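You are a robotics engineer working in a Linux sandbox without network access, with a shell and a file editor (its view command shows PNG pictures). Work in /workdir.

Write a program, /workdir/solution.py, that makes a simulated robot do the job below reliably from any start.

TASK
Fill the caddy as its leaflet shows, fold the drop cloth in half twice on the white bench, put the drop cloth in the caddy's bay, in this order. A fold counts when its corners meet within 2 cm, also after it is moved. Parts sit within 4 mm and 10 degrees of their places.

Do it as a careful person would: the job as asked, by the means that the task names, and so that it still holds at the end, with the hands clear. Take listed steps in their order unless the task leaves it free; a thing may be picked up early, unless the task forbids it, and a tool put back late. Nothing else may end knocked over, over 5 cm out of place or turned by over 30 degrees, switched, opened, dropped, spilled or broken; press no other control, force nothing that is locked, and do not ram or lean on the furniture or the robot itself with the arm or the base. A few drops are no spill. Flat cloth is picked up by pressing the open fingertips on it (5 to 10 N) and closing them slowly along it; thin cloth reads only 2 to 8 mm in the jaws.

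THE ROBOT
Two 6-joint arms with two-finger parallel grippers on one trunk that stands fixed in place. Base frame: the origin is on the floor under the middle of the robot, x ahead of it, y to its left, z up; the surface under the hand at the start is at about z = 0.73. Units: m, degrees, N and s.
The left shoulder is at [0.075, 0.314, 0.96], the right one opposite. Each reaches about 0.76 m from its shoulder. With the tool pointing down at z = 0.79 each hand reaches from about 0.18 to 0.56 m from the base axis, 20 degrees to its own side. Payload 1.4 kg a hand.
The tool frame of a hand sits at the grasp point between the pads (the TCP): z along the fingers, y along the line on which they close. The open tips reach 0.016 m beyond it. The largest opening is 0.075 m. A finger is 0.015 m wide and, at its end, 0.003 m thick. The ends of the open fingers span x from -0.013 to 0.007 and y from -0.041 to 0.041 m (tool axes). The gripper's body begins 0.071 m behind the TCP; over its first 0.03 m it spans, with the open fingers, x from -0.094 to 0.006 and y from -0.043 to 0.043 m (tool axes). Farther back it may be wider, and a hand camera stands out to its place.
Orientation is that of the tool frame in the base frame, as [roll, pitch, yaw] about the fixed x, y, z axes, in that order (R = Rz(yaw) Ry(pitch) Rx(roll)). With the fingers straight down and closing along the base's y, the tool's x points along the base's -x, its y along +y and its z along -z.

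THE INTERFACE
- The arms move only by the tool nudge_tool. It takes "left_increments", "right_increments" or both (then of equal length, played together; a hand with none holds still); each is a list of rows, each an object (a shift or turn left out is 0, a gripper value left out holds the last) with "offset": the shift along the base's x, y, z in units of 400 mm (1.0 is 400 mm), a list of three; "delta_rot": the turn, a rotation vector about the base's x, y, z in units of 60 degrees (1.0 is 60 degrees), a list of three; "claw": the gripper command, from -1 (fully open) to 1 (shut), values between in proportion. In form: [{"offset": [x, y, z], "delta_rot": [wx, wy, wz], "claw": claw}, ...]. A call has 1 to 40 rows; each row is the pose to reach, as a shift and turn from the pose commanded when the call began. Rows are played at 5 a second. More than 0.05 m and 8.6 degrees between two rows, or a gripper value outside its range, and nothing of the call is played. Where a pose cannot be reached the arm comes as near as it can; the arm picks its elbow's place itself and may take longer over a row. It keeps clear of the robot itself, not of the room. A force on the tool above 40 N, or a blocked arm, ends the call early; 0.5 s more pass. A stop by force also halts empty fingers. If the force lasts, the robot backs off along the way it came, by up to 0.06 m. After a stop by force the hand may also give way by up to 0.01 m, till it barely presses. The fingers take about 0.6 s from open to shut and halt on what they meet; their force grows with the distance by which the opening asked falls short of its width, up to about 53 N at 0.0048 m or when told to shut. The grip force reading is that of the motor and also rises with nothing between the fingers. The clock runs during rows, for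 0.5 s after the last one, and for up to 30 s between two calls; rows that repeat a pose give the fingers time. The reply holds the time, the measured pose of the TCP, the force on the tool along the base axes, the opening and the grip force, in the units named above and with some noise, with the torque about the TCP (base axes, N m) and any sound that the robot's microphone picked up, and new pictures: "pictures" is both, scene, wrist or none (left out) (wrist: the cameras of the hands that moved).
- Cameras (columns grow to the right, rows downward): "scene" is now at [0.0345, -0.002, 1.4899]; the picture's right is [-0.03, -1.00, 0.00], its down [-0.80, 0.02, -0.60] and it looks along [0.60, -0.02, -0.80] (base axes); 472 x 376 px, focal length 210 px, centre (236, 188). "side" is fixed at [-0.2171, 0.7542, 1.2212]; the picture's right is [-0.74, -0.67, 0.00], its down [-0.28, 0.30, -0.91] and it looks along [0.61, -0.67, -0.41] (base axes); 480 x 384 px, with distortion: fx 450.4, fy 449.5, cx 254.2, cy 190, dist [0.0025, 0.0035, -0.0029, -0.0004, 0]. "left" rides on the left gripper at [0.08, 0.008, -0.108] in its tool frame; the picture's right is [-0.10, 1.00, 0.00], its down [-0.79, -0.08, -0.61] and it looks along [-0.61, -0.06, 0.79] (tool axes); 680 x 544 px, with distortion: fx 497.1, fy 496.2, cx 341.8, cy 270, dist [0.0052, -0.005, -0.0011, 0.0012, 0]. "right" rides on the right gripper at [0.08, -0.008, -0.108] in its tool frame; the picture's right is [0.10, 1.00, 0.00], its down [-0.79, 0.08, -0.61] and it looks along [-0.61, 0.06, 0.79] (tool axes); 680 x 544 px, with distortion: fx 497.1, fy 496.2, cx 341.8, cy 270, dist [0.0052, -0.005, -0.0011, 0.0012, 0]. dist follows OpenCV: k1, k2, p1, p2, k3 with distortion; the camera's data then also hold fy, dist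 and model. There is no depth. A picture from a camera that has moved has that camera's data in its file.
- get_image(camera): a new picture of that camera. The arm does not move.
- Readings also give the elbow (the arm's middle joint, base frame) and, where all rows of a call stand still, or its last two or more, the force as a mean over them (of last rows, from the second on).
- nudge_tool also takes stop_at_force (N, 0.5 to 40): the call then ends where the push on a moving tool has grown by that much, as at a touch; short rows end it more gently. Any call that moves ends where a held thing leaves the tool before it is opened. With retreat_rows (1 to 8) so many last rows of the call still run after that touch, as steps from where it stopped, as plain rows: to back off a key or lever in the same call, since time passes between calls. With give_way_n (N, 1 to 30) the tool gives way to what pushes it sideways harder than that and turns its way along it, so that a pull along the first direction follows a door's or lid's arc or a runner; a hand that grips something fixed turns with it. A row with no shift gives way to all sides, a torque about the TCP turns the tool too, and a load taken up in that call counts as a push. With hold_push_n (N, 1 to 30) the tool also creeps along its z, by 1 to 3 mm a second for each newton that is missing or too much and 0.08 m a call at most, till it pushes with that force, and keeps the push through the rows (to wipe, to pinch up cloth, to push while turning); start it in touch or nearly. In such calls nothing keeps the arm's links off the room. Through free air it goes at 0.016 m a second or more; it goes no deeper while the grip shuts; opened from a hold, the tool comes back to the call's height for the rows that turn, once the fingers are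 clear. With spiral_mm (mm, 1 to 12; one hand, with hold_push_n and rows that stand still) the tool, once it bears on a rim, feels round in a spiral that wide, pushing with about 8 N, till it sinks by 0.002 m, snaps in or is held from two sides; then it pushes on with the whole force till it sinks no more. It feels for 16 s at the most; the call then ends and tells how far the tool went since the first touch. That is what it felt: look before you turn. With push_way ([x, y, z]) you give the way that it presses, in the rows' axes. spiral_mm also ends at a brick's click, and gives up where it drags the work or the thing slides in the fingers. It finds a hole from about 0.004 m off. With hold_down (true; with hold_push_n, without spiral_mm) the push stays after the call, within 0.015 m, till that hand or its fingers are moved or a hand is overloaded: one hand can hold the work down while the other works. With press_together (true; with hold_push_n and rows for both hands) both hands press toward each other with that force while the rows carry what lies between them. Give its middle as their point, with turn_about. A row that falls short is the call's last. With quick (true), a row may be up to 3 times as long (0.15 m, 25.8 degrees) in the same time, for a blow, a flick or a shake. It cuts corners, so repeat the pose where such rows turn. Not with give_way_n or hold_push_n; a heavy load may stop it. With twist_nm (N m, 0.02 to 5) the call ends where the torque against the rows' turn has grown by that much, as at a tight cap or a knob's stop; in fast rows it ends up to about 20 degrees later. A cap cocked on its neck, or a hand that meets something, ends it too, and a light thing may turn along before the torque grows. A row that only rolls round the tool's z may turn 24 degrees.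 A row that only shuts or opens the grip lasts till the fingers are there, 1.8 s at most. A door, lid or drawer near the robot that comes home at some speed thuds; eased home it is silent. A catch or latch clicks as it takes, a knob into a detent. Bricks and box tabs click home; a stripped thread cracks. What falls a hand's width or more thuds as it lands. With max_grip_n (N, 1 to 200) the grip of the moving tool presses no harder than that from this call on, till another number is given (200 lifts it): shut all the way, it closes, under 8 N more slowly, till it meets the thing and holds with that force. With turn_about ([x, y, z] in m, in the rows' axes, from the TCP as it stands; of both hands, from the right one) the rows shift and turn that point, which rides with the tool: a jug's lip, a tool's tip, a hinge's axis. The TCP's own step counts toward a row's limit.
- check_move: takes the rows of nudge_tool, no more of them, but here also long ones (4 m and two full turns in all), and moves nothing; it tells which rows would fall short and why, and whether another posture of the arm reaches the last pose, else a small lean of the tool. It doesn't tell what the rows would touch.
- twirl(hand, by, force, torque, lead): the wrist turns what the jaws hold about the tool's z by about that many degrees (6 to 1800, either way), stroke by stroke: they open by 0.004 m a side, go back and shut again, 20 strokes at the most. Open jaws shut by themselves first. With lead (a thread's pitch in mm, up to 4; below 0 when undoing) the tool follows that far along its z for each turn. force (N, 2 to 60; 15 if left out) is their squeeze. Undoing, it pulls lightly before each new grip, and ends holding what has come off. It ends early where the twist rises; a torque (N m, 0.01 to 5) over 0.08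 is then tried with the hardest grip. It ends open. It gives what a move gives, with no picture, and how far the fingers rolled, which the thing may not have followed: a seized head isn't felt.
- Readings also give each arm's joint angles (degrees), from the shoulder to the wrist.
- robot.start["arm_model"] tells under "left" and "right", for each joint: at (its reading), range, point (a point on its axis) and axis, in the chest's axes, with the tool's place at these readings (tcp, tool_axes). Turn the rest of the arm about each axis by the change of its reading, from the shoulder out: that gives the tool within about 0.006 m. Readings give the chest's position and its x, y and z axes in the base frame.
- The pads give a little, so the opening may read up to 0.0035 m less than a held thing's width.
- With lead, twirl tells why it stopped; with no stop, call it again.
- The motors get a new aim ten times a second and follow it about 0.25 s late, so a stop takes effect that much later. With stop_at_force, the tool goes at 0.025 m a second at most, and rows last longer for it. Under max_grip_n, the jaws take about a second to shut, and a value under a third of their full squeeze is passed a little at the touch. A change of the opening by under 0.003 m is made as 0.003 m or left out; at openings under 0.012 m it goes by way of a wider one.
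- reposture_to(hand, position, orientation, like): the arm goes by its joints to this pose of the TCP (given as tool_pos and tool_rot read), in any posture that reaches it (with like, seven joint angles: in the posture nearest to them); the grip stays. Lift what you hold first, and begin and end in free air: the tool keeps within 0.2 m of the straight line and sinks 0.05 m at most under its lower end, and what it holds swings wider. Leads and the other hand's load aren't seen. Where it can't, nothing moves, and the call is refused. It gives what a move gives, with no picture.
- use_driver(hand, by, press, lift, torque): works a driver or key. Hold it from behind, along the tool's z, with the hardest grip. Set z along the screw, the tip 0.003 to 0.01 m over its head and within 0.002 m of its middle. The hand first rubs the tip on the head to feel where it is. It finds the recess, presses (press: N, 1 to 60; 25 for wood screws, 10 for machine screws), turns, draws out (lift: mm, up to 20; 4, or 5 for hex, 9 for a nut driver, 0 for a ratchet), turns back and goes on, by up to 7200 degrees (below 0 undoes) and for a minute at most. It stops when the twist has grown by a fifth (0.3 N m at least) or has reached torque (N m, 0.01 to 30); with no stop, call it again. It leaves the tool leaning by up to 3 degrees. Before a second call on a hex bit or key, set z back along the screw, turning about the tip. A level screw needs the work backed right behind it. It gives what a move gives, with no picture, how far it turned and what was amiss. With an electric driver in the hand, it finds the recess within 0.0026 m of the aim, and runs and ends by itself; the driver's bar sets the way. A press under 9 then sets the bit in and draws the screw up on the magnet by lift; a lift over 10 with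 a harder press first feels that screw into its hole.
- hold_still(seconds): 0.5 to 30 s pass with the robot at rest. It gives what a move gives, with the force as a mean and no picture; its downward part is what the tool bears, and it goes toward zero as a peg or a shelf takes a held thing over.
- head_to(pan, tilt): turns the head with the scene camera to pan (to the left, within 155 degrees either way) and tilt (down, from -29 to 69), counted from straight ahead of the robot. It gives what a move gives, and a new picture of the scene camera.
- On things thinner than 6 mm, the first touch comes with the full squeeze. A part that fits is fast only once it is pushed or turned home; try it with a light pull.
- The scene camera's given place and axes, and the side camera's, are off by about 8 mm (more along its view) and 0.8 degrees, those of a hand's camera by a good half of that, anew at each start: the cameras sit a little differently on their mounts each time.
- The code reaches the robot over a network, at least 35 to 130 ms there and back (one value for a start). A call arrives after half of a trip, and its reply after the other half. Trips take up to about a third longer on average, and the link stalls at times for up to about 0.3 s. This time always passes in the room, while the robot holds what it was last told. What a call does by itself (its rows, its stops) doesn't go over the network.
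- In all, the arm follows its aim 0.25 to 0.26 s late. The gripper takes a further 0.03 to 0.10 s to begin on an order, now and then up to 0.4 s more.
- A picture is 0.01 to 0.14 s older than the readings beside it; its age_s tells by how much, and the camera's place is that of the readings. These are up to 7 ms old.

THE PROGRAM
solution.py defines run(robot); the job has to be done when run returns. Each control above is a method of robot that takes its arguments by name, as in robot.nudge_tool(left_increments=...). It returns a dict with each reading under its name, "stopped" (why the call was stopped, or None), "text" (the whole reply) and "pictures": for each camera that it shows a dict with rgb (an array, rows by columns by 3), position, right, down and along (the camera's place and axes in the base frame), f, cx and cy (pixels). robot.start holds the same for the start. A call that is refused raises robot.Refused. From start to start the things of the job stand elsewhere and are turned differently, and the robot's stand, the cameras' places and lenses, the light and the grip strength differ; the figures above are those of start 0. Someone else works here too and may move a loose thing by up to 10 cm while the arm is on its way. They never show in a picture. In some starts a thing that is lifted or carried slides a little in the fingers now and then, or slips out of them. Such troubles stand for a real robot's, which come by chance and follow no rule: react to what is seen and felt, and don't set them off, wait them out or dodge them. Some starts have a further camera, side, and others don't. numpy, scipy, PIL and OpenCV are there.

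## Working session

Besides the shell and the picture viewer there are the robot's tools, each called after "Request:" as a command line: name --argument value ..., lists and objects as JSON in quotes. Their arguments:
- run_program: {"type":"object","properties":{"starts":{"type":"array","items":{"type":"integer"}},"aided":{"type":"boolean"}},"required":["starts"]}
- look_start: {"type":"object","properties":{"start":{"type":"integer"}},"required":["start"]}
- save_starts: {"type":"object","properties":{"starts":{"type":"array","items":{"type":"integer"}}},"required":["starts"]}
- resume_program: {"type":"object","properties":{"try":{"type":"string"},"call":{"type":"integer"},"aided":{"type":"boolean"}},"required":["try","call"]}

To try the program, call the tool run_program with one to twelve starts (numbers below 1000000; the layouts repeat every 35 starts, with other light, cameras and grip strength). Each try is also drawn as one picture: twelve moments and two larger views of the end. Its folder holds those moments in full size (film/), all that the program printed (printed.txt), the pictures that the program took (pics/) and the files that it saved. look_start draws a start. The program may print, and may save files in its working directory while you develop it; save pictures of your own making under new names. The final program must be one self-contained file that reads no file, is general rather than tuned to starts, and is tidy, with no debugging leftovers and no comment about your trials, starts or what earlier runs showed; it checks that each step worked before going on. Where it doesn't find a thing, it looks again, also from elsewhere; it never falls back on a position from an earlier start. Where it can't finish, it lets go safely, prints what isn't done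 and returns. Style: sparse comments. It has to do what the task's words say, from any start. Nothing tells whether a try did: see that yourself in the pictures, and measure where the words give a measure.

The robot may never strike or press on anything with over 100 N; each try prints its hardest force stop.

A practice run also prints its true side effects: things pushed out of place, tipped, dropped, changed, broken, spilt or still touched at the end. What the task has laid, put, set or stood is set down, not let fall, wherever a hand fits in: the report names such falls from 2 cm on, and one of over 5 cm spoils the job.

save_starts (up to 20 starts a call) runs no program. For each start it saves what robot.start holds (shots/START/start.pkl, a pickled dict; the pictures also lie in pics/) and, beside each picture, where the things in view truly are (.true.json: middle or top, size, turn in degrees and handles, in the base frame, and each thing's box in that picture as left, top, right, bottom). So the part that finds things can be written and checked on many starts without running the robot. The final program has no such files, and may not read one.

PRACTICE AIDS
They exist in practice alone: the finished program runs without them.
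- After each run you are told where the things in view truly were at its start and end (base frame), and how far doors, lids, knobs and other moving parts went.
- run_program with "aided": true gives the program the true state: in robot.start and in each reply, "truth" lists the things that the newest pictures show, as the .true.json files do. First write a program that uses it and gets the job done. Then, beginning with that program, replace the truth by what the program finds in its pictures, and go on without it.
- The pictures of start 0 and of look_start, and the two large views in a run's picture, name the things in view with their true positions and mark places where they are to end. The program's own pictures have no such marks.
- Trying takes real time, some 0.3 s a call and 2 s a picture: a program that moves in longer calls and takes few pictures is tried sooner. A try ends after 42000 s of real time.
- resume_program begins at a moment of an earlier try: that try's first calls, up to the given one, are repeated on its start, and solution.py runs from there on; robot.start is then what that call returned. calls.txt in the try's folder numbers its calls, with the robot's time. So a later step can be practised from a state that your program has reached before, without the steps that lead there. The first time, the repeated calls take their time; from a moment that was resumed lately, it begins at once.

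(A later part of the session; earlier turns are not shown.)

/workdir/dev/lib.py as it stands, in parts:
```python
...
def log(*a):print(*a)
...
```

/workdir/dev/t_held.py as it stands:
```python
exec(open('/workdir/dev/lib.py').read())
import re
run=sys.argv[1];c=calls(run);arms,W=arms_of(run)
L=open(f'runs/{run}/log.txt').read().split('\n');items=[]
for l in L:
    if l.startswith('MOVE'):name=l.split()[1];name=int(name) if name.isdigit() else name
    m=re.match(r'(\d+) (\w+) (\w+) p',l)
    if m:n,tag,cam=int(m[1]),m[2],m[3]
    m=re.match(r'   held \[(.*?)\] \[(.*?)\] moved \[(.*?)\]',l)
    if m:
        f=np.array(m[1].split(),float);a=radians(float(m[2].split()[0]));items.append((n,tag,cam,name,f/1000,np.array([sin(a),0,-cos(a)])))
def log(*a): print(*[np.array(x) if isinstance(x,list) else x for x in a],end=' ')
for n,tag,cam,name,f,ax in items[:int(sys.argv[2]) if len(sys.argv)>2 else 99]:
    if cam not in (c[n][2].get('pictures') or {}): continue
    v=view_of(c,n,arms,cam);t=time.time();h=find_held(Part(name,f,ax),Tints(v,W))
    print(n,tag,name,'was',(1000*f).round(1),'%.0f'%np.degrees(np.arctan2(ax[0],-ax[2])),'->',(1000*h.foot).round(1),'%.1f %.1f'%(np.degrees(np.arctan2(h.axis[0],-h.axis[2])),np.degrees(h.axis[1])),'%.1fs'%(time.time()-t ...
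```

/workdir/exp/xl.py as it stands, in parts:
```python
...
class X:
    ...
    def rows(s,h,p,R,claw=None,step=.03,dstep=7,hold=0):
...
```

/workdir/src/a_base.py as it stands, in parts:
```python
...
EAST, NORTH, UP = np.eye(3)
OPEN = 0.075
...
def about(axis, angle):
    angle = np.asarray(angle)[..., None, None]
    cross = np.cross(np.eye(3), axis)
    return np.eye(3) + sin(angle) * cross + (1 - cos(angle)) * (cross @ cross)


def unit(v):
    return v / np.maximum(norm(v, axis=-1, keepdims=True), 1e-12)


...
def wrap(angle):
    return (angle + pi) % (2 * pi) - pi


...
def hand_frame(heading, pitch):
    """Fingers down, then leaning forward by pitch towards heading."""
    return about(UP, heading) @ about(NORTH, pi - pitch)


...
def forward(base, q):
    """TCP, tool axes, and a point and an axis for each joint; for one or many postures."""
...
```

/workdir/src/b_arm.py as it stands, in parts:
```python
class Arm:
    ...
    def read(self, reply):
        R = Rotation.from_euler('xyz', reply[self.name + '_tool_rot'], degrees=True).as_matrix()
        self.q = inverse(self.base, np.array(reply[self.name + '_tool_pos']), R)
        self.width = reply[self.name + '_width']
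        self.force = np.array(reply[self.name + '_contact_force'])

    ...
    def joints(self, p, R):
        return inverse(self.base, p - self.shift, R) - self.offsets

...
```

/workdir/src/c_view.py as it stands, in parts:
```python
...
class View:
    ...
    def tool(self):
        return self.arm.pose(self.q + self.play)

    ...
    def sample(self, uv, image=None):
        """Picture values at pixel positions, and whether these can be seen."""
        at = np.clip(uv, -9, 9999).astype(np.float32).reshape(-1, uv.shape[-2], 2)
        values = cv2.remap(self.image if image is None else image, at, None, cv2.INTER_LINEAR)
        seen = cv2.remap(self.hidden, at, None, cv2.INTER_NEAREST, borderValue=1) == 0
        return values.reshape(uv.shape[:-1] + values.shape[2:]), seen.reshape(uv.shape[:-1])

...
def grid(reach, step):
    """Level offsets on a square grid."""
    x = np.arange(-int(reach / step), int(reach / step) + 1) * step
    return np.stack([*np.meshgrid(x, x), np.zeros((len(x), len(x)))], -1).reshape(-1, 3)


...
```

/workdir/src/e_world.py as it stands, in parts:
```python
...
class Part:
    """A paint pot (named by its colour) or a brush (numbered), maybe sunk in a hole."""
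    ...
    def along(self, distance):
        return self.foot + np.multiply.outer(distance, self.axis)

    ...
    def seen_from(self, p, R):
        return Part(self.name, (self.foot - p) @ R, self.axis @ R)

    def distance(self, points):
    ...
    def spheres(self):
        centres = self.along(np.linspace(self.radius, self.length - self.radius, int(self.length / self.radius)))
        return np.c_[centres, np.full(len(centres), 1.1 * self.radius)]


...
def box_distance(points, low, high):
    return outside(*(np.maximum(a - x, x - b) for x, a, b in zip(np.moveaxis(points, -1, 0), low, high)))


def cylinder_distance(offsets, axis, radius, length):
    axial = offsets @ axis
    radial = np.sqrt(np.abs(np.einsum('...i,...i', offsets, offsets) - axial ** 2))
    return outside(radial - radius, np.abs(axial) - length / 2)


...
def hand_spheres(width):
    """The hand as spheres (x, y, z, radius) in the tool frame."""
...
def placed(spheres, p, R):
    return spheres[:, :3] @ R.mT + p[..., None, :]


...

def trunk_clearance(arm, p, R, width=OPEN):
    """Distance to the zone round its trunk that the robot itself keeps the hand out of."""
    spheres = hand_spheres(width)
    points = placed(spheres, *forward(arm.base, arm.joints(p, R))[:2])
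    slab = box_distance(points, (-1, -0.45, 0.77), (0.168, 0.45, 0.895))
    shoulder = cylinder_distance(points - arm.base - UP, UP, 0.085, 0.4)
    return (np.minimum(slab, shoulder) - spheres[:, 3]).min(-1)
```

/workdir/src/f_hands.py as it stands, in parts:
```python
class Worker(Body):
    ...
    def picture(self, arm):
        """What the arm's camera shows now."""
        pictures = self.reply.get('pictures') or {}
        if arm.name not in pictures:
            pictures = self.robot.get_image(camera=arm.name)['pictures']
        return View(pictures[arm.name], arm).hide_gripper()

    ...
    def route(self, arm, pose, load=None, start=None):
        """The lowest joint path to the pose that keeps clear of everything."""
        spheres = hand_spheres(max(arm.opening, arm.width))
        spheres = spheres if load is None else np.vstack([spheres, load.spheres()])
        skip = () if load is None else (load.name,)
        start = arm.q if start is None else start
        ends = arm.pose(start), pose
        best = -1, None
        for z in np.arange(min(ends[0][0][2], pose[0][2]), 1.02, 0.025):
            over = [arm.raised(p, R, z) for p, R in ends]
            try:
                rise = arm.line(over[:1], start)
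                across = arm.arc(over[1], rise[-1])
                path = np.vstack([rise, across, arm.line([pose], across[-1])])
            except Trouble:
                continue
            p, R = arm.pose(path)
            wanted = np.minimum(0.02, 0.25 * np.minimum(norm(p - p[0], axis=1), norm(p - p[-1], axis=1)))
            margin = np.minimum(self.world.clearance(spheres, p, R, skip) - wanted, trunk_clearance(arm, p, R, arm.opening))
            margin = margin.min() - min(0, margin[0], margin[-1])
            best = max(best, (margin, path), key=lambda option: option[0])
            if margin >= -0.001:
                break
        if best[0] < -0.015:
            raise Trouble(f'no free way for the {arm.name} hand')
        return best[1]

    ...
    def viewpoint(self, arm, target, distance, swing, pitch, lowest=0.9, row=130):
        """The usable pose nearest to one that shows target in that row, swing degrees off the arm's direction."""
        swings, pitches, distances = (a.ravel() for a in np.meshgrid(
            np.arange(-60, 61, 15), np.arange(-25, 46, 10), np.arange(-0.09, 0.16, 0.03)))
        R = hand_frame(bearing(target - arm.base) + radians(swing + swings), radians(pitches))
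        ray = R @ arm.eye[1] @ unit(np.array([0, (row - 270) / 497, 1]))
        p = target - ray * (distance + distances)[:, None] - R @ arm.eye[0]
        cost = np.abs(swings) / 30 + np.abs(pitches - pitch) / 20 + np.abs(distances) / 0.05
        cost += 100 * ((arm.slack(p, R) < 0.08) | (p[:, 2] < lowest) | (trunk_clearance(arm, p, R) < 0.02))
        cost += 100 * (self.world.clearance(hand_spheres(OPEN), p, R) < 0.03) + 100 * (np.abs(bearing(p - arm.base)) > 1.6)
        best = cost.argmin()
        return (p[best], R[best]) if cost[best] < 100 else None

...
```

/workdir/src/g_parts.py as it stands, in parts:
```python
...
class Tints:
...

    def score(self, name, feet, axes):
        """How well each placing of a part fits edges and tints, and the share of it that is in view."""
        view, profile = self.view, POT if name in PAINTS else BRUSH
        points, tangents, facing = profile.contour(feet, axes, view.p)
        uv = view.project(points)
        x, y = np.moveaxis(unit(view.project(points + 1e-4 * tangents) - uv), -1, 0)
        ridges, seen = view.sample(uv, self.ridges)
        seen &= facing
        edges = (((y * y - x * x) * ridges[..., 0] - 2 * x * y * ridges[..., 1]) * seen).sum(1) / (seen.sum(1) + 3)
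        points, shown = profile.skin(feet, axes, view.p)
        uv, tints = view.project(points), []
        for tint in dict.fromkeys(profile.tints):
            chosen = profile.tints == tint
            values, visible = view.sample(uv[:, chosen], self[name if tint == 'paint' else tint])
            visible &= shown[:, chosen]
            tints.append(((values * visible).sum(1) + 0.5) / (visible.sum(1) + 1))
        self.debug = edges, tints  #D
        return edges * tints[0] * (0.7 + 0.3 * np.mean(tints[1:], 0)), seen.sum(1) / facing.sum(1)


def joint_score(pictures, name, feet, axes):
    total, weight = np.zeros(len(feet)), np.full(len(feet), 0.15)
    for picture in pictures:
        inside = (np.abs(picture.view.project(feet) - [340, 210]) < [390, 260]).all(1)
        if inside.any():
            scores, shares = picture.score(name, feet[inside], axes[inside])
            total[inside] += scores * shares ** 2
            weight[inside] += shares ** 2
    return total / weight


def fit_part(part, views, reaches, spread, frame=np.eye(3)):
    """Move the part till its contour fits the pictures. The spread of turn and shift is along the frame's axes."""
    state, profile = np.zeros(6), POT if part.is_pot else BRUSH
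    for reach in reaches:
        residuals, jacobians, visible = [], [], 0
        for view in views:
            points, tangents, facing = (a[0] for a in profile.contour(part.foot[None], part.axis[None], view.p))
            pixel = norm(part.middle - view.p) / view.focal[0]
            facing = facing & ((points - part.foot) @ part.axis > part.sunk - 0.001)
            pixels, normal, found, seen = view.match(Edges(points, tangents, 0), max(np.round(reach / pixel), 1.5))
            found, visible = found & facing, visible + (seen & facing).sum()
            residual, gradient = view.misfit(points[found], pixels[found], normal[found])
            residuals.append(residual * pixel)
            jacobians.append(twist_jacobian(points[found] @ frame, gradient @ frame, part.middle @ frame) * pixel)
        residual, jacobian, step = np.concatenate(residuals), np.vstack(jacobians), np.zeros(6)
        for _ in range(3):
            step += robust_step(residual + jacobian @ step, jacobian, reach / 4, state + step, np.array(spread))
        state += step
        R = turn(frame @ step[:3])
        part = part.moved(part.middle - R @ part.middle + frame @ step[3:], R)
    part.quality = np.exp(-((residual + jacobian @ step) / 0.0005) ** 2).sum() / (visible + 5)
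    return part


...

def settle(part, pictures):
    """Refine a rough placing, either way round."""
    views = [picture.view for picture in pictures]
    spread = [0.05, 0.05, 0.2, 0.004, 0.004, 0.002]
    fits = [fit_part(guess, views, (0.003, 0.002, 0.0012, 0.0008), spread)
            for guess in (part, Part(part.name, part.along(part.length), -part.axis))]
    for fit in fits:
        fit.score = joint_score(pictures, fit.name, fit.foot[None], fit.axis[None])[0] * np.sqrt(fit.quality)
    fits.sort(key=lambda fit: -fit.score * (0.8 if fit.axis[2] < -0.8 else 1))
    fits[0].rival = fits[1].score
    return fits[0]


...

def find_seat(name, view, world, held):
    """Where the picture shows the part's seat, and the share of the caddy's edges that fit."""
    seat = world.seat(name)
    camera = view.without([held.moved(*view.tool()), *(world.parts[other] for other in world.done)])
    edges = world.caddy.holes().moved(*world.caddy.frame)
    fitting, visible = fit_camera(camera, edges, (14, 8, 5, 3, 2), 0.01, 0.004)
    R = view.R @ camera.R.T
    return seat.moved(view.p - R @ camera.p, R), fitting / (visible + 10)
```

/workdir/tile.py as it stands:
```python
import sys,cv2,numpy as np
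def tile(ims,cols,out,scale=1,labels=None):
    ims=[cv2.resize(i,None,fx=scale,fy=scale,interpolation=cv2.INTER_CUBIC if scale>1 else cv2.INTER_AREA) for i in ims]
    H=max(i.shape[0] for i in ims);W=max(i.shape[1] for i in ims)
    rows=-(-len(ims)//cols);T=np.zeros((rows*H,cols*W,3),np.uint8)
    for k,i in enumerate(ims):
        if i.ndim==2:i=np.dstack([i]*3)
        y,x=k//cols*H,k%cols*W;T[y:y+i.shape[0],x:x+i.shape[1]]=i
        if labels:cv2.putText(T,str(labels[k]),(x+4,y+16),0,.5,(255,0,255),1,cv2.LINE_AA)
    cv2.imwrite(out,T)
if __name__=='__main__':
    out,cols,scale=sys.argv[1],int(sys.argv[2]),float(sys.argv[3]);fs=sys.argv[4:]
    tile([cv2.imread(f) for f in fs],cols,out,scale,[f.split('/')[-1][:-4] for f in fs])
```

```bash
cd /workdir && grep '^PR' runs/014_start1/log.txt; cat dev/t_plan.py; cat dev/t_find.py; grep -h -i "fall short\|keeps clear\|itself" runs/00[3-9]*/log.txt runs/00[1-9]*/printed.txt 2>/dev/null | cut -c1-150 | sort | uniq -c | sort -rn | head -30
```

```text
PR 0.75 0 -30 0.145 row 2: the arm would meet the robot's body; short by 0.005 m and 0.0 degree
PR 0.75 0 -40 0.135 row 2: the arm would meet the robot's body; short by 0.005 m and 0.0 degree
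PR 0.75 0 -50 0.122 row 2: the arm would meet the robot's body; short by 0.004 m and 0.0 degree
PR 0.75 0 -60 0.103 
PR 0.75 40 -40 0.18 row 2: the arm would meet the robot's body; short by 0.006 m and 0.0 degree
PR 0.75 40 -55 0.162 row 2: the arm would meet the robot's body; short by 0.006 m and 0.0 degree
PR 0.75 70 -45 0.21 row 2: the arm would meet the robot's body; short by 0.003 m and 0.0 degree
PR 0.775 0 -30 0.16 row 2: the arm would meet the robot's body; short by 0.005 m and 0.0 degree
PR 0.775 0 -40 0.158 row 2: the arm would meet the robot's body; short by 0.005 m and 0.0 degree
PR 0.775 0 -50 0.153 row 2: the arm would meet the robot's body; short by 0.003 m and 0.0 degree
PR 0.775 0 -60 0.148 2 (row 1: joint 4 at its end (1 is at the shoulder); short by 0.06 m and 15
PR 0.775 40 -40 0.188 row 2: the arm would meet the robot's body; short by 0.005 m and 0.0 degree
PR 0.775 40 -55 0.182 row 2: the arm would meet the robot's body; short by 0.005 m and 0.0 degree
PR 0.775 70 -45 0.21 row 2: the arm would meet the robot's body; short by 0.005 m and 0.0 degree
exec(open('/workdir/dev/lib.py').read())
def layout(s):
    T={}
    for f in glob.glob(f'/workdir/shots/{s}/pics/*.true.json'):
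        for t in json.load(open(f))['things']:T[t['name']]=t
    oc=np.array(T['drop cloth']['own_corners']);c=T['paint caddy'];b=T['brown project board']
    W=World(Caddy([*c['centre'][:2],radians(c['yaw'])]),Board([*b['centre'][:2],radians(b['yaw'])]),Sheet([*oc.mean(0)[:2],bearing(oc[3]+oc[2]-oc[0]-oc[1])]))
    for c in PAINTS:
        t=T.get(c+' paint pot',dict(centre=[.173,.31,.752],tilt=0,yaw=0));ax=UP if t['tilt']<30 else level(radians(t['yaw']-90))*FLIP
        W.parts[c]=Part(c,np.array(t['centre'])-.022*ax,ax)
    return W
FLIP=int(os.environ.get('FLIP',1))
if __name__=='__main__':
  for s in map(int,sys.argv[1:]):
    W=layout(s);st=shot(s);arms=[Arm(h,st) for h in ('left','right')];W.arms=arms;o=[];t0=time.time()
    for group in (list(PAINTS),[0,1,2]):
        todo=list(group);stuck=0
        while todo and stuck<len(todo):
            n=todo.pop(0);txt=''
            for k in range(4):
                m=plan_move(W,arms,W.parts[n])
                if m is None:txt+='X';break
                stage,arm,held,target,spin=m;txt+='%s%d:%d '%(arm.name[0],stage,round(np.degrees(np.arctan2(-held.axis[0],-held.axis[2]))));W.parts[n]=target
                if stage==0:break
            o.append(f'{str(n)[:3]} {txt}'.strip())
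            if m is None or stage:todo.append(n);stuck+=1
            else:stuck=0
        if todo:o.append('FAIL')
    print(s,'%.0fs'%(time.time()-t0),'|'.join(o),flush=True)
exec(open('/workdir/dev/lib.py').read())
for s in map(int,sys.argv[1:]):
    W,views,T=saved(s);t0=time.time();P=[Tints(v,W) for v in views if v.name=='left'];o=[]
    for c in PAINTS:
        F=find_part(c,P,W,W.board.frame[0]+[0,.02,0],.27);t=T.get(c)
        good=[f for f in F if t and norm(f.middle-t[0])<.01 and (abs(f.axis[2])>.8)==(t[1]<30)];bad=[f for f in F if not t or norm(f.middle-t[0])>.025];wrong=[f for f in F if f not in good and f not in bad]
        o.append('%s%s %s|%s|%s'%(c[:3],'L' if t and t[1]>30 else '', '%.2f(%.2f q%.2f e%.1f%s)'%(good[0].score,good[0].rival,good[0].quality,1000*norm(good[0].middle-t[0]),' DOWN'*bool(good[0].axis[2]<-.5)) if good else 'NONE','%.2f'%wrong[0].score if wrong else '','%.2f'%bad[0].score if bad else ''))
    print(s,'%.0fs'%(time.time()-t0),'  '.join(o),flush=True)
      1 dict_keys(['stopped', 'text', 'right hand would fall short', 'pictures']) right hand would fall short: row 8, 9, 10, 11 (row 8: the arm would meet the
      1 PR -0.45 1.0 90 30 0.105 right hand would fall short: row 2 (row 2: joint 6 at its end (1 is at the shoulder); short by 0.009 m and 0.0 degrees; no cl
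      1 PR -0.45 1.0 90 0 0.259 right hand would fall short: row 2 (row 2: joint 6 at its end (1 is at the shoulder); short by 0.009 m and 0.0 degrees; no cle
      1 PR -0.45 1.0 0 40 0.109 right hand would fall short: row 2 (row 2: joint 4 at its end (1 is at the shoulder); short by 0.006 m and 0.0 degrees; no cle
      1 PR -0.45 1.0 0 20 0.105 right hand would fall short: row 2 (row 2: joint 6 at its end (1 is at the shoulder); short by 0.009 m and 0.0 degrees; no cle
      1 PR -0.45 1.0 0 0 0.105 right hand would fall short: row 2 (row 2: joint 6 at its end (1 is at the shoulder); short by 0.009 m and 0.0 degrees; no clea
      1 PR -0.45 1.0 -90 0 0.105 right hand would fall short: row 2 (row 2: joint 6 at its end (1 is at the shoulder); short by 0.009 m and 0.0 degrees; no cl
      1 PR -0.45 0.9 90 30 0.105 right hand would fall short: row 2 (row 2: joint 6 at its end (1 is at the shoulder); short by 0.009 m and 0.0 degrees; no cl
      1 PR -0.45 0.9 90 0 0.259 right hand would fall short: row 2 (row 2: joint 6 at its end (1 is at the shoulder); short by 0.009 m and 0.0 degrees; no cle
      1 PR -0.45 0.9 0 40 0.105 right hand would fall short: row 2 (row 2: joint 6 at its end (1 is at the shoulder); short by 0.009 m and 0.0 degrees; no cle
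      1 PR -0.45 0.9 0 20 0.105 right hand would fall short: row 2 (row 2: joint 6 at its end (1 is at the shoulder); short by 0.009 m and 0.0 degrees; no cle
      1 PR -0.45 0.9 0 0 0.105 right hand would fall short: row 2 (row 2: joint 6 at its end (1 is at the shoulder); short by 0.009 m and 0.0 degrees; no clea
      1 PR -0.45 0.9 -90 0 0.105 right hand would fall short: row 2 (row 2: joint 6 at its end (1 is at the shoulder); short by 0.009 m and 0.0 degrees; no cl
      1 PR -0.45 0.8 90 30 0.105 right hand would fall short: row 2 (row 2: joint 6 at its end (1 is at the shoulder); short by 0.009 m and 0.0 degrees; no cl
      1 PR -0.45 0.8 90 0 0.259 right hand would fall short: row 2 (row 2: joint 6 at its end (1 is at the shoulder); short by 0.009 m and 0.0 degrees; no cle
      1 PR -0.45 0.8 0 40 0.222 right hand would fall short: row 2 (row 2: the arm would meet the robot's body; short by 0.004 m and 0.0 degrees; no clear pos
      1 PR -0.45 0.8 0 20 0.194 right hand would fall short: row 2 (row 2: the arm would meet the robot's body; short by 0.004 m and 0.0 degrees; no clear pos
      1 PR -0.45 0.8 0 0 0.175 right hand would fall short: row 2 (row 2: the arm would meet the robot's body; short by 0.003 m and 0.0 degrees; no clear post
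      1 PR -0.45 0.8 -90 0 0.105 right hand would fall short: row 2 (row 2: joint 6 at its end (1 is at the shoulder); short by 0.009 m and 0.0 degrees; no cl
      1 PR -0.45 0.75 90 30 0.105 right hand would fall short: row 2 (row 2: joint 6 at its end (1 is at the shoulder); short by 0.01 m and 0.0 degrees; no cl
      1 PR -0.45 0.75 90 0 0.259 right hand would fall short: row 2 (row 2: joint 6 at its end (1 is at the shoulder); short by 0.01 m and 0.0 degrees; no cle
      1 PR -0.45 0.75 0 40 0.227 right hand would fall short: row 2 (row 2: the arm would meet the robot's body; short by 0.006 m and 0.0 degrees; no clear po
      1 PR -0.45 0.75 0 20 0.198 right hand would fall short: row 2 (row 2: the arm would meet the robot's body; short by 0.005 m and 0.0 degrees; no clear po
      1 PR -0.45 0.75 0 0 0.17 right hand would fall short: row 2 (row 2: the arm would meet the robot's body; short by 0.009 m and 0.0 degrees; no clear post
      1 PR -0.45 0.75 -90 0 0.184 right hand would fall short: row 2 (row 2: the arm would meet the robot's body; short by 0.006 m and 0.0 degrees; no clear p
      1 PR -0.3 1.0 90 30 0.245 right hand would fall short: row 2 (row 2: joint 4 at its end (1 is at the shoulder); short by 0.007 m and 0.0 degrees; no cle
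      1 PR -0.3 1.0 90 0 0.18 right hand would fall short: row 2 (row 2: joint 4 at its end (1 is at the shoulder); short by 0.007 m and 0.0 degrees; no clear
      1 PR -0.3 1.0 0 40 0.231 right hand would fall short: row 2 (row 2: the arm would meet the robot's body; short by 0.007 m and 0.0 degrees; no clear post
      1 PR -0.3 1.0 0 20 0.114 right hand would fall short: row 2 (row 2: joint 4 at its end (1 is at the shoulder); short by 0.005 m and 0.0 degrees; no clea
      1 PR -0.3 1.0 0 0 0.142 right hand would fall short: row 2 (row 2: joint 4 at its end (1 is at the shoulder); short by 0.005 m and 0.0 degrees; no clear
```

View /workdir/start0/pics/000_side.png

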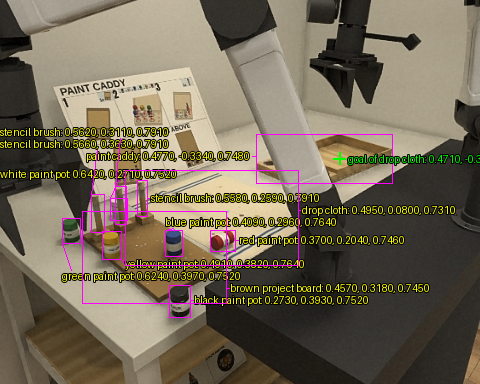

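```bash
cd /workdir && cat > /tmp/b3.py <<'EOF'
exec(open('/workdir/dev/lib.py').read())
import subprocess,re
D=set()
for l in subprocess.getoutput("grep -h '^PR' runs/00*/log.txt runs/00*/printed.txt").split('\n'):
    t=l.split()
    if 'row 2 (row 2: the arm would meet' in l:D.add((float(t[5]),float(t[1]),float(t[2]),float(t[3]),float(t[4]),-1))
for l in open('runs/014_start1/log.txt'):
    t=l.split()
    if l.startswith('PR') and 'row 2: the arm would meet' in l:D.add((float(t[4]),.31,float(t[1]),float(t[2]),float(t[3]),1))
D=sorted(D,key=lambda d:d[1:]);S=hand_spheres(OPEN)
PT=[placed(S,np.array(d[:3]),hand_frame(radians(d[3]),radians(d[4]))) for d in D]
def cl(th,pts):return box_distance(pts,(-1,-th[1],th[2]),(th[0],th[1],th[3]))-S[:,3]
low=[i for i,d in enumerate(D) if d[2]<.85]
th=least_squares(lambda th:[cl(th,PT[i]).min() for i in low],[.16,.44,.78,.86],loss='soft_l1',f_scale=.003).x;print(th)
for d,p in zip(D,PT):
    k=cl(th,p).argmin();print(d,'%.1f'%(1000*cl(th,p).min()),(S[k]*1000).round(),p[k].round(3))
EOF
OMP_NUM_THREADS=1 python3 /tmp/b3.py
```

```text
[0.1654 0.397  0.7929 0.8514]
(0.184, -0.45, 0.75, -90.0, 0.0, -1) -4.2 [  80.    0. -108.   24.] [ 0.184 -0.37   0.858]
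(0.17, -0.45, 0.75, 0.0, 0.0, -1) -2.4 [  6.  62. -52.   0.] [ 0.164 -0.388  0.802]
(0.198, -0.45, 0.75, 0.0, 20.0, -1) -1.6 [ -8.  42. -86.  17.] [ 0.176 -0.408  0.834]
(0.227, -0.45, 0.75, 0.0, 40.0, -1) -0.4 [ -8.  42. -86.  17.] [ 0.178 -0.408  0.821]
(0.175, -0.45, 0.8, 0.0, 0.0, -1) 2.6 [  6.  56. -40.   0.] [ 0.168 -0.394  0.84 ]
(0.194, -0.45, 0.8, 0.0, 20.0, -1) 4.2 [  6.  62. -52.   0.] [ 0.17  -0.388  0.847]
(0.222, -0.45, 0.8, 0.0, 40.0, -1) 6.7 [ -8.  42. -86.  17.] [ 0.173 -0.408  0.871]
(0.227, -0.3, 0.75, -90.0, 0.0, -1) -0.4 [  6. -62. -52.   0.] [ 0.166 -0.294  0.802]
(0.259, -0.3, 0.75, 0.0, 0.0, -1) -8.8 [  80.    0. -108.   24.] [ 0.179 -0.3    0.858]
(0.306, -0.3, 0.75, 0.0, 20.0, -1) 4.5 [  80.    0. -108.   24.] [ 0.194 -0.3    0.824]
(0.32, -0.3, 0.75, 0.0, 40.0, -1) 2.6 [  80.    0. -108.   24.] [ 0.189 -0.3    0.781]
(0.227, -0.3, 0.75, 90.0, 0.0, -1) -0.4 [  6.  62. -52.   0.] [ 0.166 -0.306  0.802]
(0.227, -0.3, 0.75, 90.0, 30.0, -1) -0.4 [  6.  62. -64.   0.] [ 0.166 -0.338  0.802]
(0.227, -0.3, 0.8, -90.0, 0.0, -1) 0.1 [  6. -62. -52.   0.] [ 0.166 -0.294  0.852]
(0.212, -0.3, 0.8, 0.0, 0.0, -1) 32.6 [  80.    0. -108.   24.] [ 0.132 -0.3    0.908]
(0.241, -0.3, 0.8, 0.0, 20.0, -1) -1.3 [  80.    0. -108.   24.] [ 0.129 -0.3    0.874]
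(0.325, -0.3, 0.8, 0.0, 40.0, -1) 4.9 [  80.    0. -108.   24.] [ 0.194 -0.3    0.831]
(0.227, -0.3, 0.8, 90.0, 0.0, -1) 0.1 [  6.  62. -52.   0.] [ 0.166 -0.306  0.852]
(0.227, -0.3, 0.8, 90.0, 30.0, -1) -0.4 [  6.  62. -52.   0.] [ 0.166 -0.332  0.842]
(0.194, -0.3, 0.9, -90.0, 0.0, -1) 33.1 [ -5. -38.  15.   0.] [ 0.156 -0.305  0.885]
(0.217, -0.3, 0.9, 0.0, 0.0, -1) 55.8 [ 6. 38. 15.  0.] [ 0.21  -0.262  0.885]
(0.264, -0.3, 0.9, 0.0, 20.0, -1) 98.7 [  80.    0. -108.   24.] [ 0.152 -0.3    0.974]
(0.283, -0.3, 0.9, 0.0, 40.0, -1) 55.9 [  80.    0. -108.   24.] [ 0.152 -0.3    0.931]
(0.194, -0.3, 0.9, 90.0, 0.0, -1) 33.1 [-5. 38. 15.  0.] [ 0.156 -0.295  0.885]
(0.194, -0.3, 0.9, 90.0, 30.0, -1) 31.9 [ 6. 38. 15.  0.] [ 0.156 -0.298  0.884]
(0.231, -0.3, 1.0, 0.0, 40.0, -1) 149.9 [ 6. 38. 15.  0.] [ 0.236 -0.262  0.984]
(0.259, -0.1, 0.75, 0.0, 0.0, -1) -8.8 [  80.    0. -108.   24.] [ 0.179 -0.1    0.858]
(0.306, -0.1, 0.75, 0.0, 20.0, -1) 4.5 [  80.    0. -108.   24.] [ 0.194 -0.1    0.824]
(0.32, -0.1, 0.75, 0.0, 40.0, -1) 2.6 [  80.    0. -108.   24.] [ 0.189 -0.1    0.781]
(0.227, -0.1, 0.75, 90.0, 0.0, -1) -0.4 [  6.  62. -52.   0.] [ 0.166 -0.107  0.802]
(0.227, -0.1, 0.75, 90.0, 30.0, -1) -0.4 [  6.  62. -64.   0.] [ 0.166 -0.138  0.802]
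(0.17, -0.1, 0.8, 0.0, 0.0, -1) -2.4 [ 6. 38.  0.  0.] [ 0.164 -0.062  0.8  ]
(0.194, -0.1, 0.8, 0.0, 20.0, -1) -1.3 [  80.    0. -108.   24.] [ 0.082 -0.1    0.874]
(0.325, -0.1, 0.8, 0.0, 40.0, -1) 4.9 [  80.    0. -108.   24.] [ 0.194 -0.1    0.831]
(0.227, -0.1, 0.8, 90.0, 0.0, -1) 0.1 [  6.  62. -52.   0.] [ 0.166 -0.107  0.852]
(0.227, -0.1, 0.8, 90.0, 30.0, -1) -0.4 [  6.  62. -52.   0.] [ 0.166 -0.132  0.842]
(0.122, 0.31, 0.75, 0.0, -50.0, 1) 1.0 [  6.  38. -64.   0.] [0.167 0.348 0.796]
(0.135, 0.31, 0.75, 0.0, -40.0, 1) -1.7 [  6.  38. -52.   0.] [0.163 0.348 0.794]
(0.145, 0.31, 0.75, 0.0, -30.0, 1) -0.5 [  6.  38. -52.   0.] [0.165 0.348 0.798]
(0.162, 0.31, 0.75, 40.0, -55.0, 1) 0.3 [  6.  62. -64.   0.] [0.16  0.388 0.792]
(0.18, 0.31, 0.75, 40.0, -40.0, 1) -1.7 [  6.  62. -52.   0.] [0.162 0.375 0.794]
(0.21, 0.31, 0.75, 70.0, -45.0, 1) 0.2 [  6.  62. -64.   0.] [0.166 0.369 0.8  ]
(0.153, 0.31, 0.775, 0.0, -50.0, 1) 1.5 [  6.  38. -17.   0.] [0.162 0.348 0.791]
(0.158, 0.31, 0.775, 0.0, -40.0, 1) 0.2 [  6.  38. -17.   0.] [0.164 0.348 0.792]
(0.16, 0.31, 0.775, 0.0, -30.0, 1) -0.6 [  6.  38. -17.   0.] [0.163 0.348 0.793]
(0.182, 0.31, 0.775, 40.0, -55.0, 1) -2.3 [  6.  52. -28.   0.] [0.164 0.362 0.796]
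(0.188, 0.31, 0.775, 40.0, -40.0, 1) -1.0 [  6.  52. -28.   0.] [0.165 0.358 0.801]
(0.21, 0.31, 0.775, 70.0, -45.0, 1) -2.7 [  6.  62. -52.   0.] [0.163 0.361 0.816]
```

```bash
cd /workdir && python3 - <<'EOF'
import re
s=open('src/e_world.py').read()
a=s.index('def trunk_clearance')
s=s[:a]+'''def trunk_clearance(arm, spheres, p, R):
    """Distance to the robot's own trunk: the lesser of the true one and the one that the robot reckons with."""
    points = np.array([placed(spheres, p, R) + 0.004 * EAST, placed(spheres, *forward(arm.base, arm.joints(p, R))[:2])])
    plate = box_distance(points, (-1, -0.405, 0.79), (0.167, 0.405, 0.86))
    shoulder = cylinder_distance(points - arm.base - 1.05 * UP, UP, 0.09, 0.4)
    return (np.minimum(plate, shoulder) - spheres[:, 3]).min((0, -1))
'''
open('src/e_world.py','w').write(s)
s=open('src/f_hands.py').read()
s=s.replace("trunk_clearance(arm, p, R, arm.opening))","trunk_clearance(arm, spheres, p, R))").replace("(trunk_clearance(arm, p, R) < 0.02)","(trunk_clearance(arm, hand_spheres(OPEN), p, R) < 0.02)")
open('src/f_hands.py','w').write(s)
s=open('src/g_parts.py').read()
a=s.index('def settle');b=s.index('def find_seat')
s=s[:a]+'''def rated(part, pictures):
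    part.score = joint_score(pictures, part.name, part.foot[None], part.axis[None], part.sunk)[0] * np.sqrt(part.quality)
    return part


def settle(part, pictures):
    """Refine a rough placing, either way round."""
    views = [picture.view for picture in pictures]
    spread = [0.025, 0.025, 0.2, 0.004, 0.004, 0.002]
    fits = [rated(fit_part(guess, views, (0.003, 0.002, 0.0012, 0.0008, 0.0006), spread), pictures)
            for guess in [part, part.reversed()][:1 if part.sunk else 2]]
    fits.sort(key=lambda fit: -fit.score * (0.6 if fit.axis[2] < -0.8 else 1))
    fits[0].rival = fits[-1].score  #D
    return fits[0]


def find_held(held, picture):
    """The part in the tool frame, after whatever it has slid or turned in the fingers."""
    view = picture.view
    p, R = view.tool()

    def refined(guess):
        fit = fit_part(guess, [view], (0.0012, 0.0008, 0.0006, 0.0005), [0.02, 0.06, 0.02, 0.002, 0.001, 0.002], R)
        return rated(fit, [picture])

    guess = held.moved(p, R)
    across = unit(np.cross(R[:, 1], guess.middle - view.p))
    shifts = grid(0.012, 0.001)[:, :2]
    shifts = shifts[np.abs(wrap(shifts[:, 1] * 500 * pi)) < 1] @ [across, np.cross(across, R[:, 1])]
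    axes = np.repeat(about(R[:, 1], radians(np.arange(-27, 28, 3))) @ guess.axis, len(shifts), 0)
    feet = guess.middle + np.resize(shifts, axes.shape) - axes * held.length / 2
    scores = joint_score([picture], held.name, feet, axes, held.sunk)
    same = refined(guess)
    moved = max((refined(Part(held.name, feet[i], axes[i], held.sunk)) for i in np.argsort(-scores)[:3]), key=lambda fit: fit.score)
    turned = refined(moved.reversed())
    log('   held scores', [round(float(f.score), 2) for f in (same, moved, turned)])  #D
    best = max((1.1 * same.score, 0, same), (moved.score, 1, moved), (0.8 * turned.score * (not held.sunk), 2, turned))[2]
    return best.seen_from(p, R), best.score


'''+s[b:]
s=s.replace('''    def score(self, name, feet, axes):''','''    def score(self, name, feet, axes, sunk):''')
s=s.replace('''        ridges, seen = view.sample(uv, self.ridges)
        seen &= facing''','''        ridges, seen = view.sample(uv, self.ridges)
        facing &= profile.rows[0] >= sunk
        seen &= facing''')
s=s.replace("visible &= shown[:, chosen]","visible &= shown[:, chosen] & (profile.patches[0, chosen] >= sunk)")
s=s.replace("def joint_score(pictures, name, feet, axes):","def joint_score(pictures, name, feet, axes, sunk=0):").replace("picture.score(name, feet[inside], axes[inside])","picture.score(name, feet[inside], axes[inside], sunk)")
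s=s.replace("facing = facing & ((points - part.foot) @ part.axis > part.sunk - 0.001)","facing = facing & (profile.rows[0] >= part.sunk)")
open('src/g_parts.py','w').write(s)
s=open('src/e_world.py').read()
s=s.replace('''        return Part(self.name, (self.foot - p) @ R, self.axis @ R)
''','''        return Part(self.name, (self.foot - p) @ R, self.axis @ R, self.sunk)

    def reversed(self):
        return Part(self.name, self.along(self.length), -self.axis)
''')
open('src/e_world.py','w').write(s)
EOF
sed -i 's/h=find_held(Part(name,f,ax),Tints(v,W))/h,sc=find_held(Part(name,f,ax),Tints(v,W))/' dev/t_held.py
export OMP_NUM_THREADS=1; (python3 dev/t_held.py 014_start1 32 | awk 'NR>5' | cut -c1-150 ; python3 dev/t_held.py 014_start5 14 | cut -c1-150) > /tmp/o1 & python3 dev/t_find.py 0 1 2 3 4 5 6 7 9 12 13 > /tmp/o2; wait; cat /tmp/o1 /tmp/o2
```

```text
   held scores [0.27 0.36 0.28] 36 aim red was [-7.8 -0.3 42.7] 7 -> [-8.9 -0.2 42.2] 7.0 0.4 0.4s
   held scores [0.27 0.4  0.3 ] 37 aim red was [-7.6 -0.4 38.9] 11 -> [-8.8 -0.2 42.1] 6.9 0.4 0.4s
   held scores [0.23 0.38 0.29] 38 aim red was [-7.1 -0.4 42.9] 5 -> [-8.9 -0.2 42.5] 6.7 0.4 0.4s
   held scores [0.35 0.41 0.3 ] 39 aim red was [-8.4 -0.3 43.1] 7 -> [-8.8 -0.2 42.2] 6.8 0.4 0.4s
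   held scores [0.35 0.4  0.3 ] 40 aim red was [-8.6 -0.1 43.3] 7 -> [-8.8 -0.2 42.2] 6.9 0.6 0.4s
   held scores [0.18 0.32 0.21] 41 aim red was [-6.2 -0.5 42.7] 4 -> [-14.3  -0.6  31.3] 27.2 -0.2 0.4s
   held scores [0.26 0.41 0.3 ] 42 aim red was [-16.5  -0.2  36.9] 25 -> [-8.8 -0.2 42.3] 6.7 0.4 0.4s
   held scores [0.2  0.39 0.31] 43 aim red was [-15.8  -0.   36.5] 24 -> [-8.9 -0.1 42.6] 6.6 0.3 0.4s
   held scores [0.21 0.37 0.29] 44 aim red was [-15.5   0.2  36. ] 24 -> [-8.9 -0.2 42.3] 6.8 0.4 0.4s
   held scores [0.19 0.38 0.31] 45 aim red was [-15.7   0.4  35.8] 25 -> [-8.9 -0.2 42.4] 6.8 0.2 0.4s
   held scores [0.21 0.39 0.31] 46 aim red was [-15.5   0.4  35.1] 26 -> [-8.8 -0.2 42.3] 6.6 0.3 0.4s
   held scores [0.2  0.25 0.16] 47 aim red was [-27.1   0.5  26.4] 46 -> [-21.9   0.1  24.5] 41.5 -0.2 0.4s
   held scores [0.16 0.38 0.29] 48 aim red was [-15.1   0.5  34.9] 25 -> [-8.8 -0.2 42.2] 6.8 0.4 0.4s
   held scores [0.17 0.37 0.3 ] 49 aim red was [-14.7   0.6  34.9] 25 -> [-9.1 -0.1 42.8] 6.7 0.3 0.4s
   held scores [0.22 0.38 0.29] 51 above red was [-15.5   0.2  36.6] 24 -> [-8.8 -0.3 42.4] 6.6 0.5 0.4s
   held scores [0.28 0.23 0.28] 64 lifted yellow was [15.9  0.2 -1.6] -107 -> [17.4  0.1 -2.3] -104.4 -0.1 0.4s
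   held scores [0.28 0.28 0.19] 65 above yellow was [15.8 -0.  -1.6] -107 -> [17.5  0.2 -2.4] -104.5 -0.3 0.4s
   held scores [0.35 0.46 0.18] 78 lifted yellow was [32.3 -0.9 29. ] -51 -> [34.1 -1.7 26.2] -54.3 2.6 0.4s
   held scores [0.53 0.53 0.21] 79 above yellow was [33.  -1.1 30.3] -51 -> [34.1 -0.6 27.6] -52.6 0.9 0.4s
   held scores [0.25 0.33 0.3 ] 89 lifted yellow was [-9.5 -0.2 37.8] 23 -> [-2.2 -0.1 41.6] 8.1 -0.5 0.4s
   held scores [0.23 0.41 0.34] 90 aim yellow was [-11.2  -0.5  40.8] 25 -> [-4.1  0.  47.7] 7.2 -0.2 0.4s
   held scores [0.29 0.4  0.33] 91 aim yellow was [-2.2 -0.1 43.8] 10 -> [-3.5 -0.  46.3] 7.3 0.0 0.4s
   held scores [0.34 0.43 0.3 ] 92 aim yellow was [-2.7 -0.1 44.3] 11 -> [-3.8 -0.  46.9] 7.5 0.1 0.3s
   held scores [0.27 0.39 0.28] 15 lifted red was [-12.    0.4  34.9] 28 -> [-0.1  0.2 42.8] 1.0 -0.3 0.4s
   held scores [0.25 0.39 0.28] 16 above red was [-11.5   0.4  34.5] 28 -> [-0.2  0.  43.3] 0.9 -0.2 0.4s
   held scores [0.22 0.38 0.21] 34 lifted red was [10.7 -0.  39.1] -16 -> [11.3 -0.5 38.6] -20.0 0.9 0.4s
   held scores [0.13 0.33 0.16] 35 aim red was [ 9.9 -0.5 37.3] -9 -> [11.4 -0.6 38.4] -19.9 1.0 0.4s
0 10s redL 0.31(0.16 q0.53 e1.5)||  yel 0.49(0.33 q0.66 e0.9)|0.10|  gre 0.28(0.20 q0.50 e0.3)||  blu 0.42(0.31 q0.58 e1.0)||  whi 0.17(0.15 q0.38 e0.4)||0.07  bla 0.37(0.34 q0.55 e2.2)|0.05|
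1 9s red 0.37(0.34 q0.46 e1.8)||  yelL 0.28(0.18 q0.54 e0.5)||  gre 0.31(0.23 q0.45 e2.4)|0.05|  blu 0.28(0.24 q0.44 e1.1)||  whi NONE||0.19  bla 0.38(0.32 q0.44 e0.6)|0.05|0.05
2 10s redL 0.30(0.22 q0.42 e1.3)||  yel 0.46(0.32 q0.57 e0.6)||  greL 0.40(0.19 q0.55 e0.9)||  blu 0.28(0.33 q0.39 e1.5)||  whi 0.25(0.23 q0.41 e1.5)|0.06|0.08  bla 0.38(0.29 q0.47 e0.6)||
3 13s red 0.31(0.22 q0.39 e0.5)||  yel 0.28(0.20 q0.48 e0.2)||  gre 0.29(0.20 q0.51 e0.1)||  blu 0.40(0.32 q0.52 e0.5)||  whiL 0.12(0.08 q0.24 e4.6)|0.13|0.09  bla 0.31(0.29 q0.39 e2.6)||
4 9s red 0.30(0.21 q0.52 e0.5)||  yel 0.30(0.24 q0.38 e1.1)||  gre 0.37(0.34 q0.44 e0.9)||  blu 0.23(0.24 q0.55 e0.5)||  whiL 0.36(0.23 q0.60 e1.2)|0.15|0.09  blaL 0.41(0.21 q0.61 e0.5)||
5 9s red 0.35(0.26 q0.45 e1.5)||0.05  yel 0.27(0.20 q0.47 e1.6)||  greL 0.26(0.17 q0.42 e1.8)||  blu 0.40(0.31 q0.57 e1.0)||  whi 0.19(0.18 q0.33 e2.6)|0.06|0.06  bla 0.26(0.22 q0.52 e1.3)||
6 15s red 0.45(0.31 q0.58 e0.8)||  yel 0.38(0.33 q0.52 e3.4)|0.05|  gre 0.29(0.21 q0.53 e0.6)||  blu 0.28(0.23 q0.49 e0.9)||  whi 0.18(0.16 q0.34 e0.8)|0.06|0.07  bla 0.39(0.31 q0.60 e0.8)||
7 13s red 0.35(0.28 q0.51 e0.8)||  yel 0.30(0.21 q0.52 e0.4)||  gre 0.31(0.22 q0.48 e1.0)||  blu 0.33(0.25 q0.56 e0.5)||  whi 0.26(0.23 q0.31 e1.0)|0.07|0.21  bla 0.21(0.19 q0.51 e1.7)||0.08
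9 9s red 0.34(0.26 q0.44 e0.7)||  yel 0.32(0.23 q0.52 e0.8)||  gre 0.39(0.28 q0.58 e0.5)||  blu 0.34(0.24 q0.52 e1.3)|0.06|  whi 0.16(0.14 q0.39 e0.6)|0.04|0.07  bla 0.42(0.33 q0.51 e0.4)||
12 8s red 0.33(0.25 q0.46 e1.6)||  yel 0.13(0.12 q0.37 e2.1)||  gre 0.30(0.27 q0.43 e3.0)|0.08|  blu 0.38(0.28 q0.58 e1.5)||  whi 0.27(0.26 q0.46 e0.6)|0.07|0.08  bla 0.28(0.22 q0.54 e1.5)||
13 10s red 0.34(0.27 q0.42 e1.3)||  yel 0.41(0.26 q0.52 e1.4)||  gre 0.29(0.24 q0.47 e0.6)||  blu 0.23(0.17 q0.46 e0.3)||  whi 0.27(0.25 q0.33 e2.2)|0.06|0.08  bla 0.23(0.17 q0.50 e1.0)||
```

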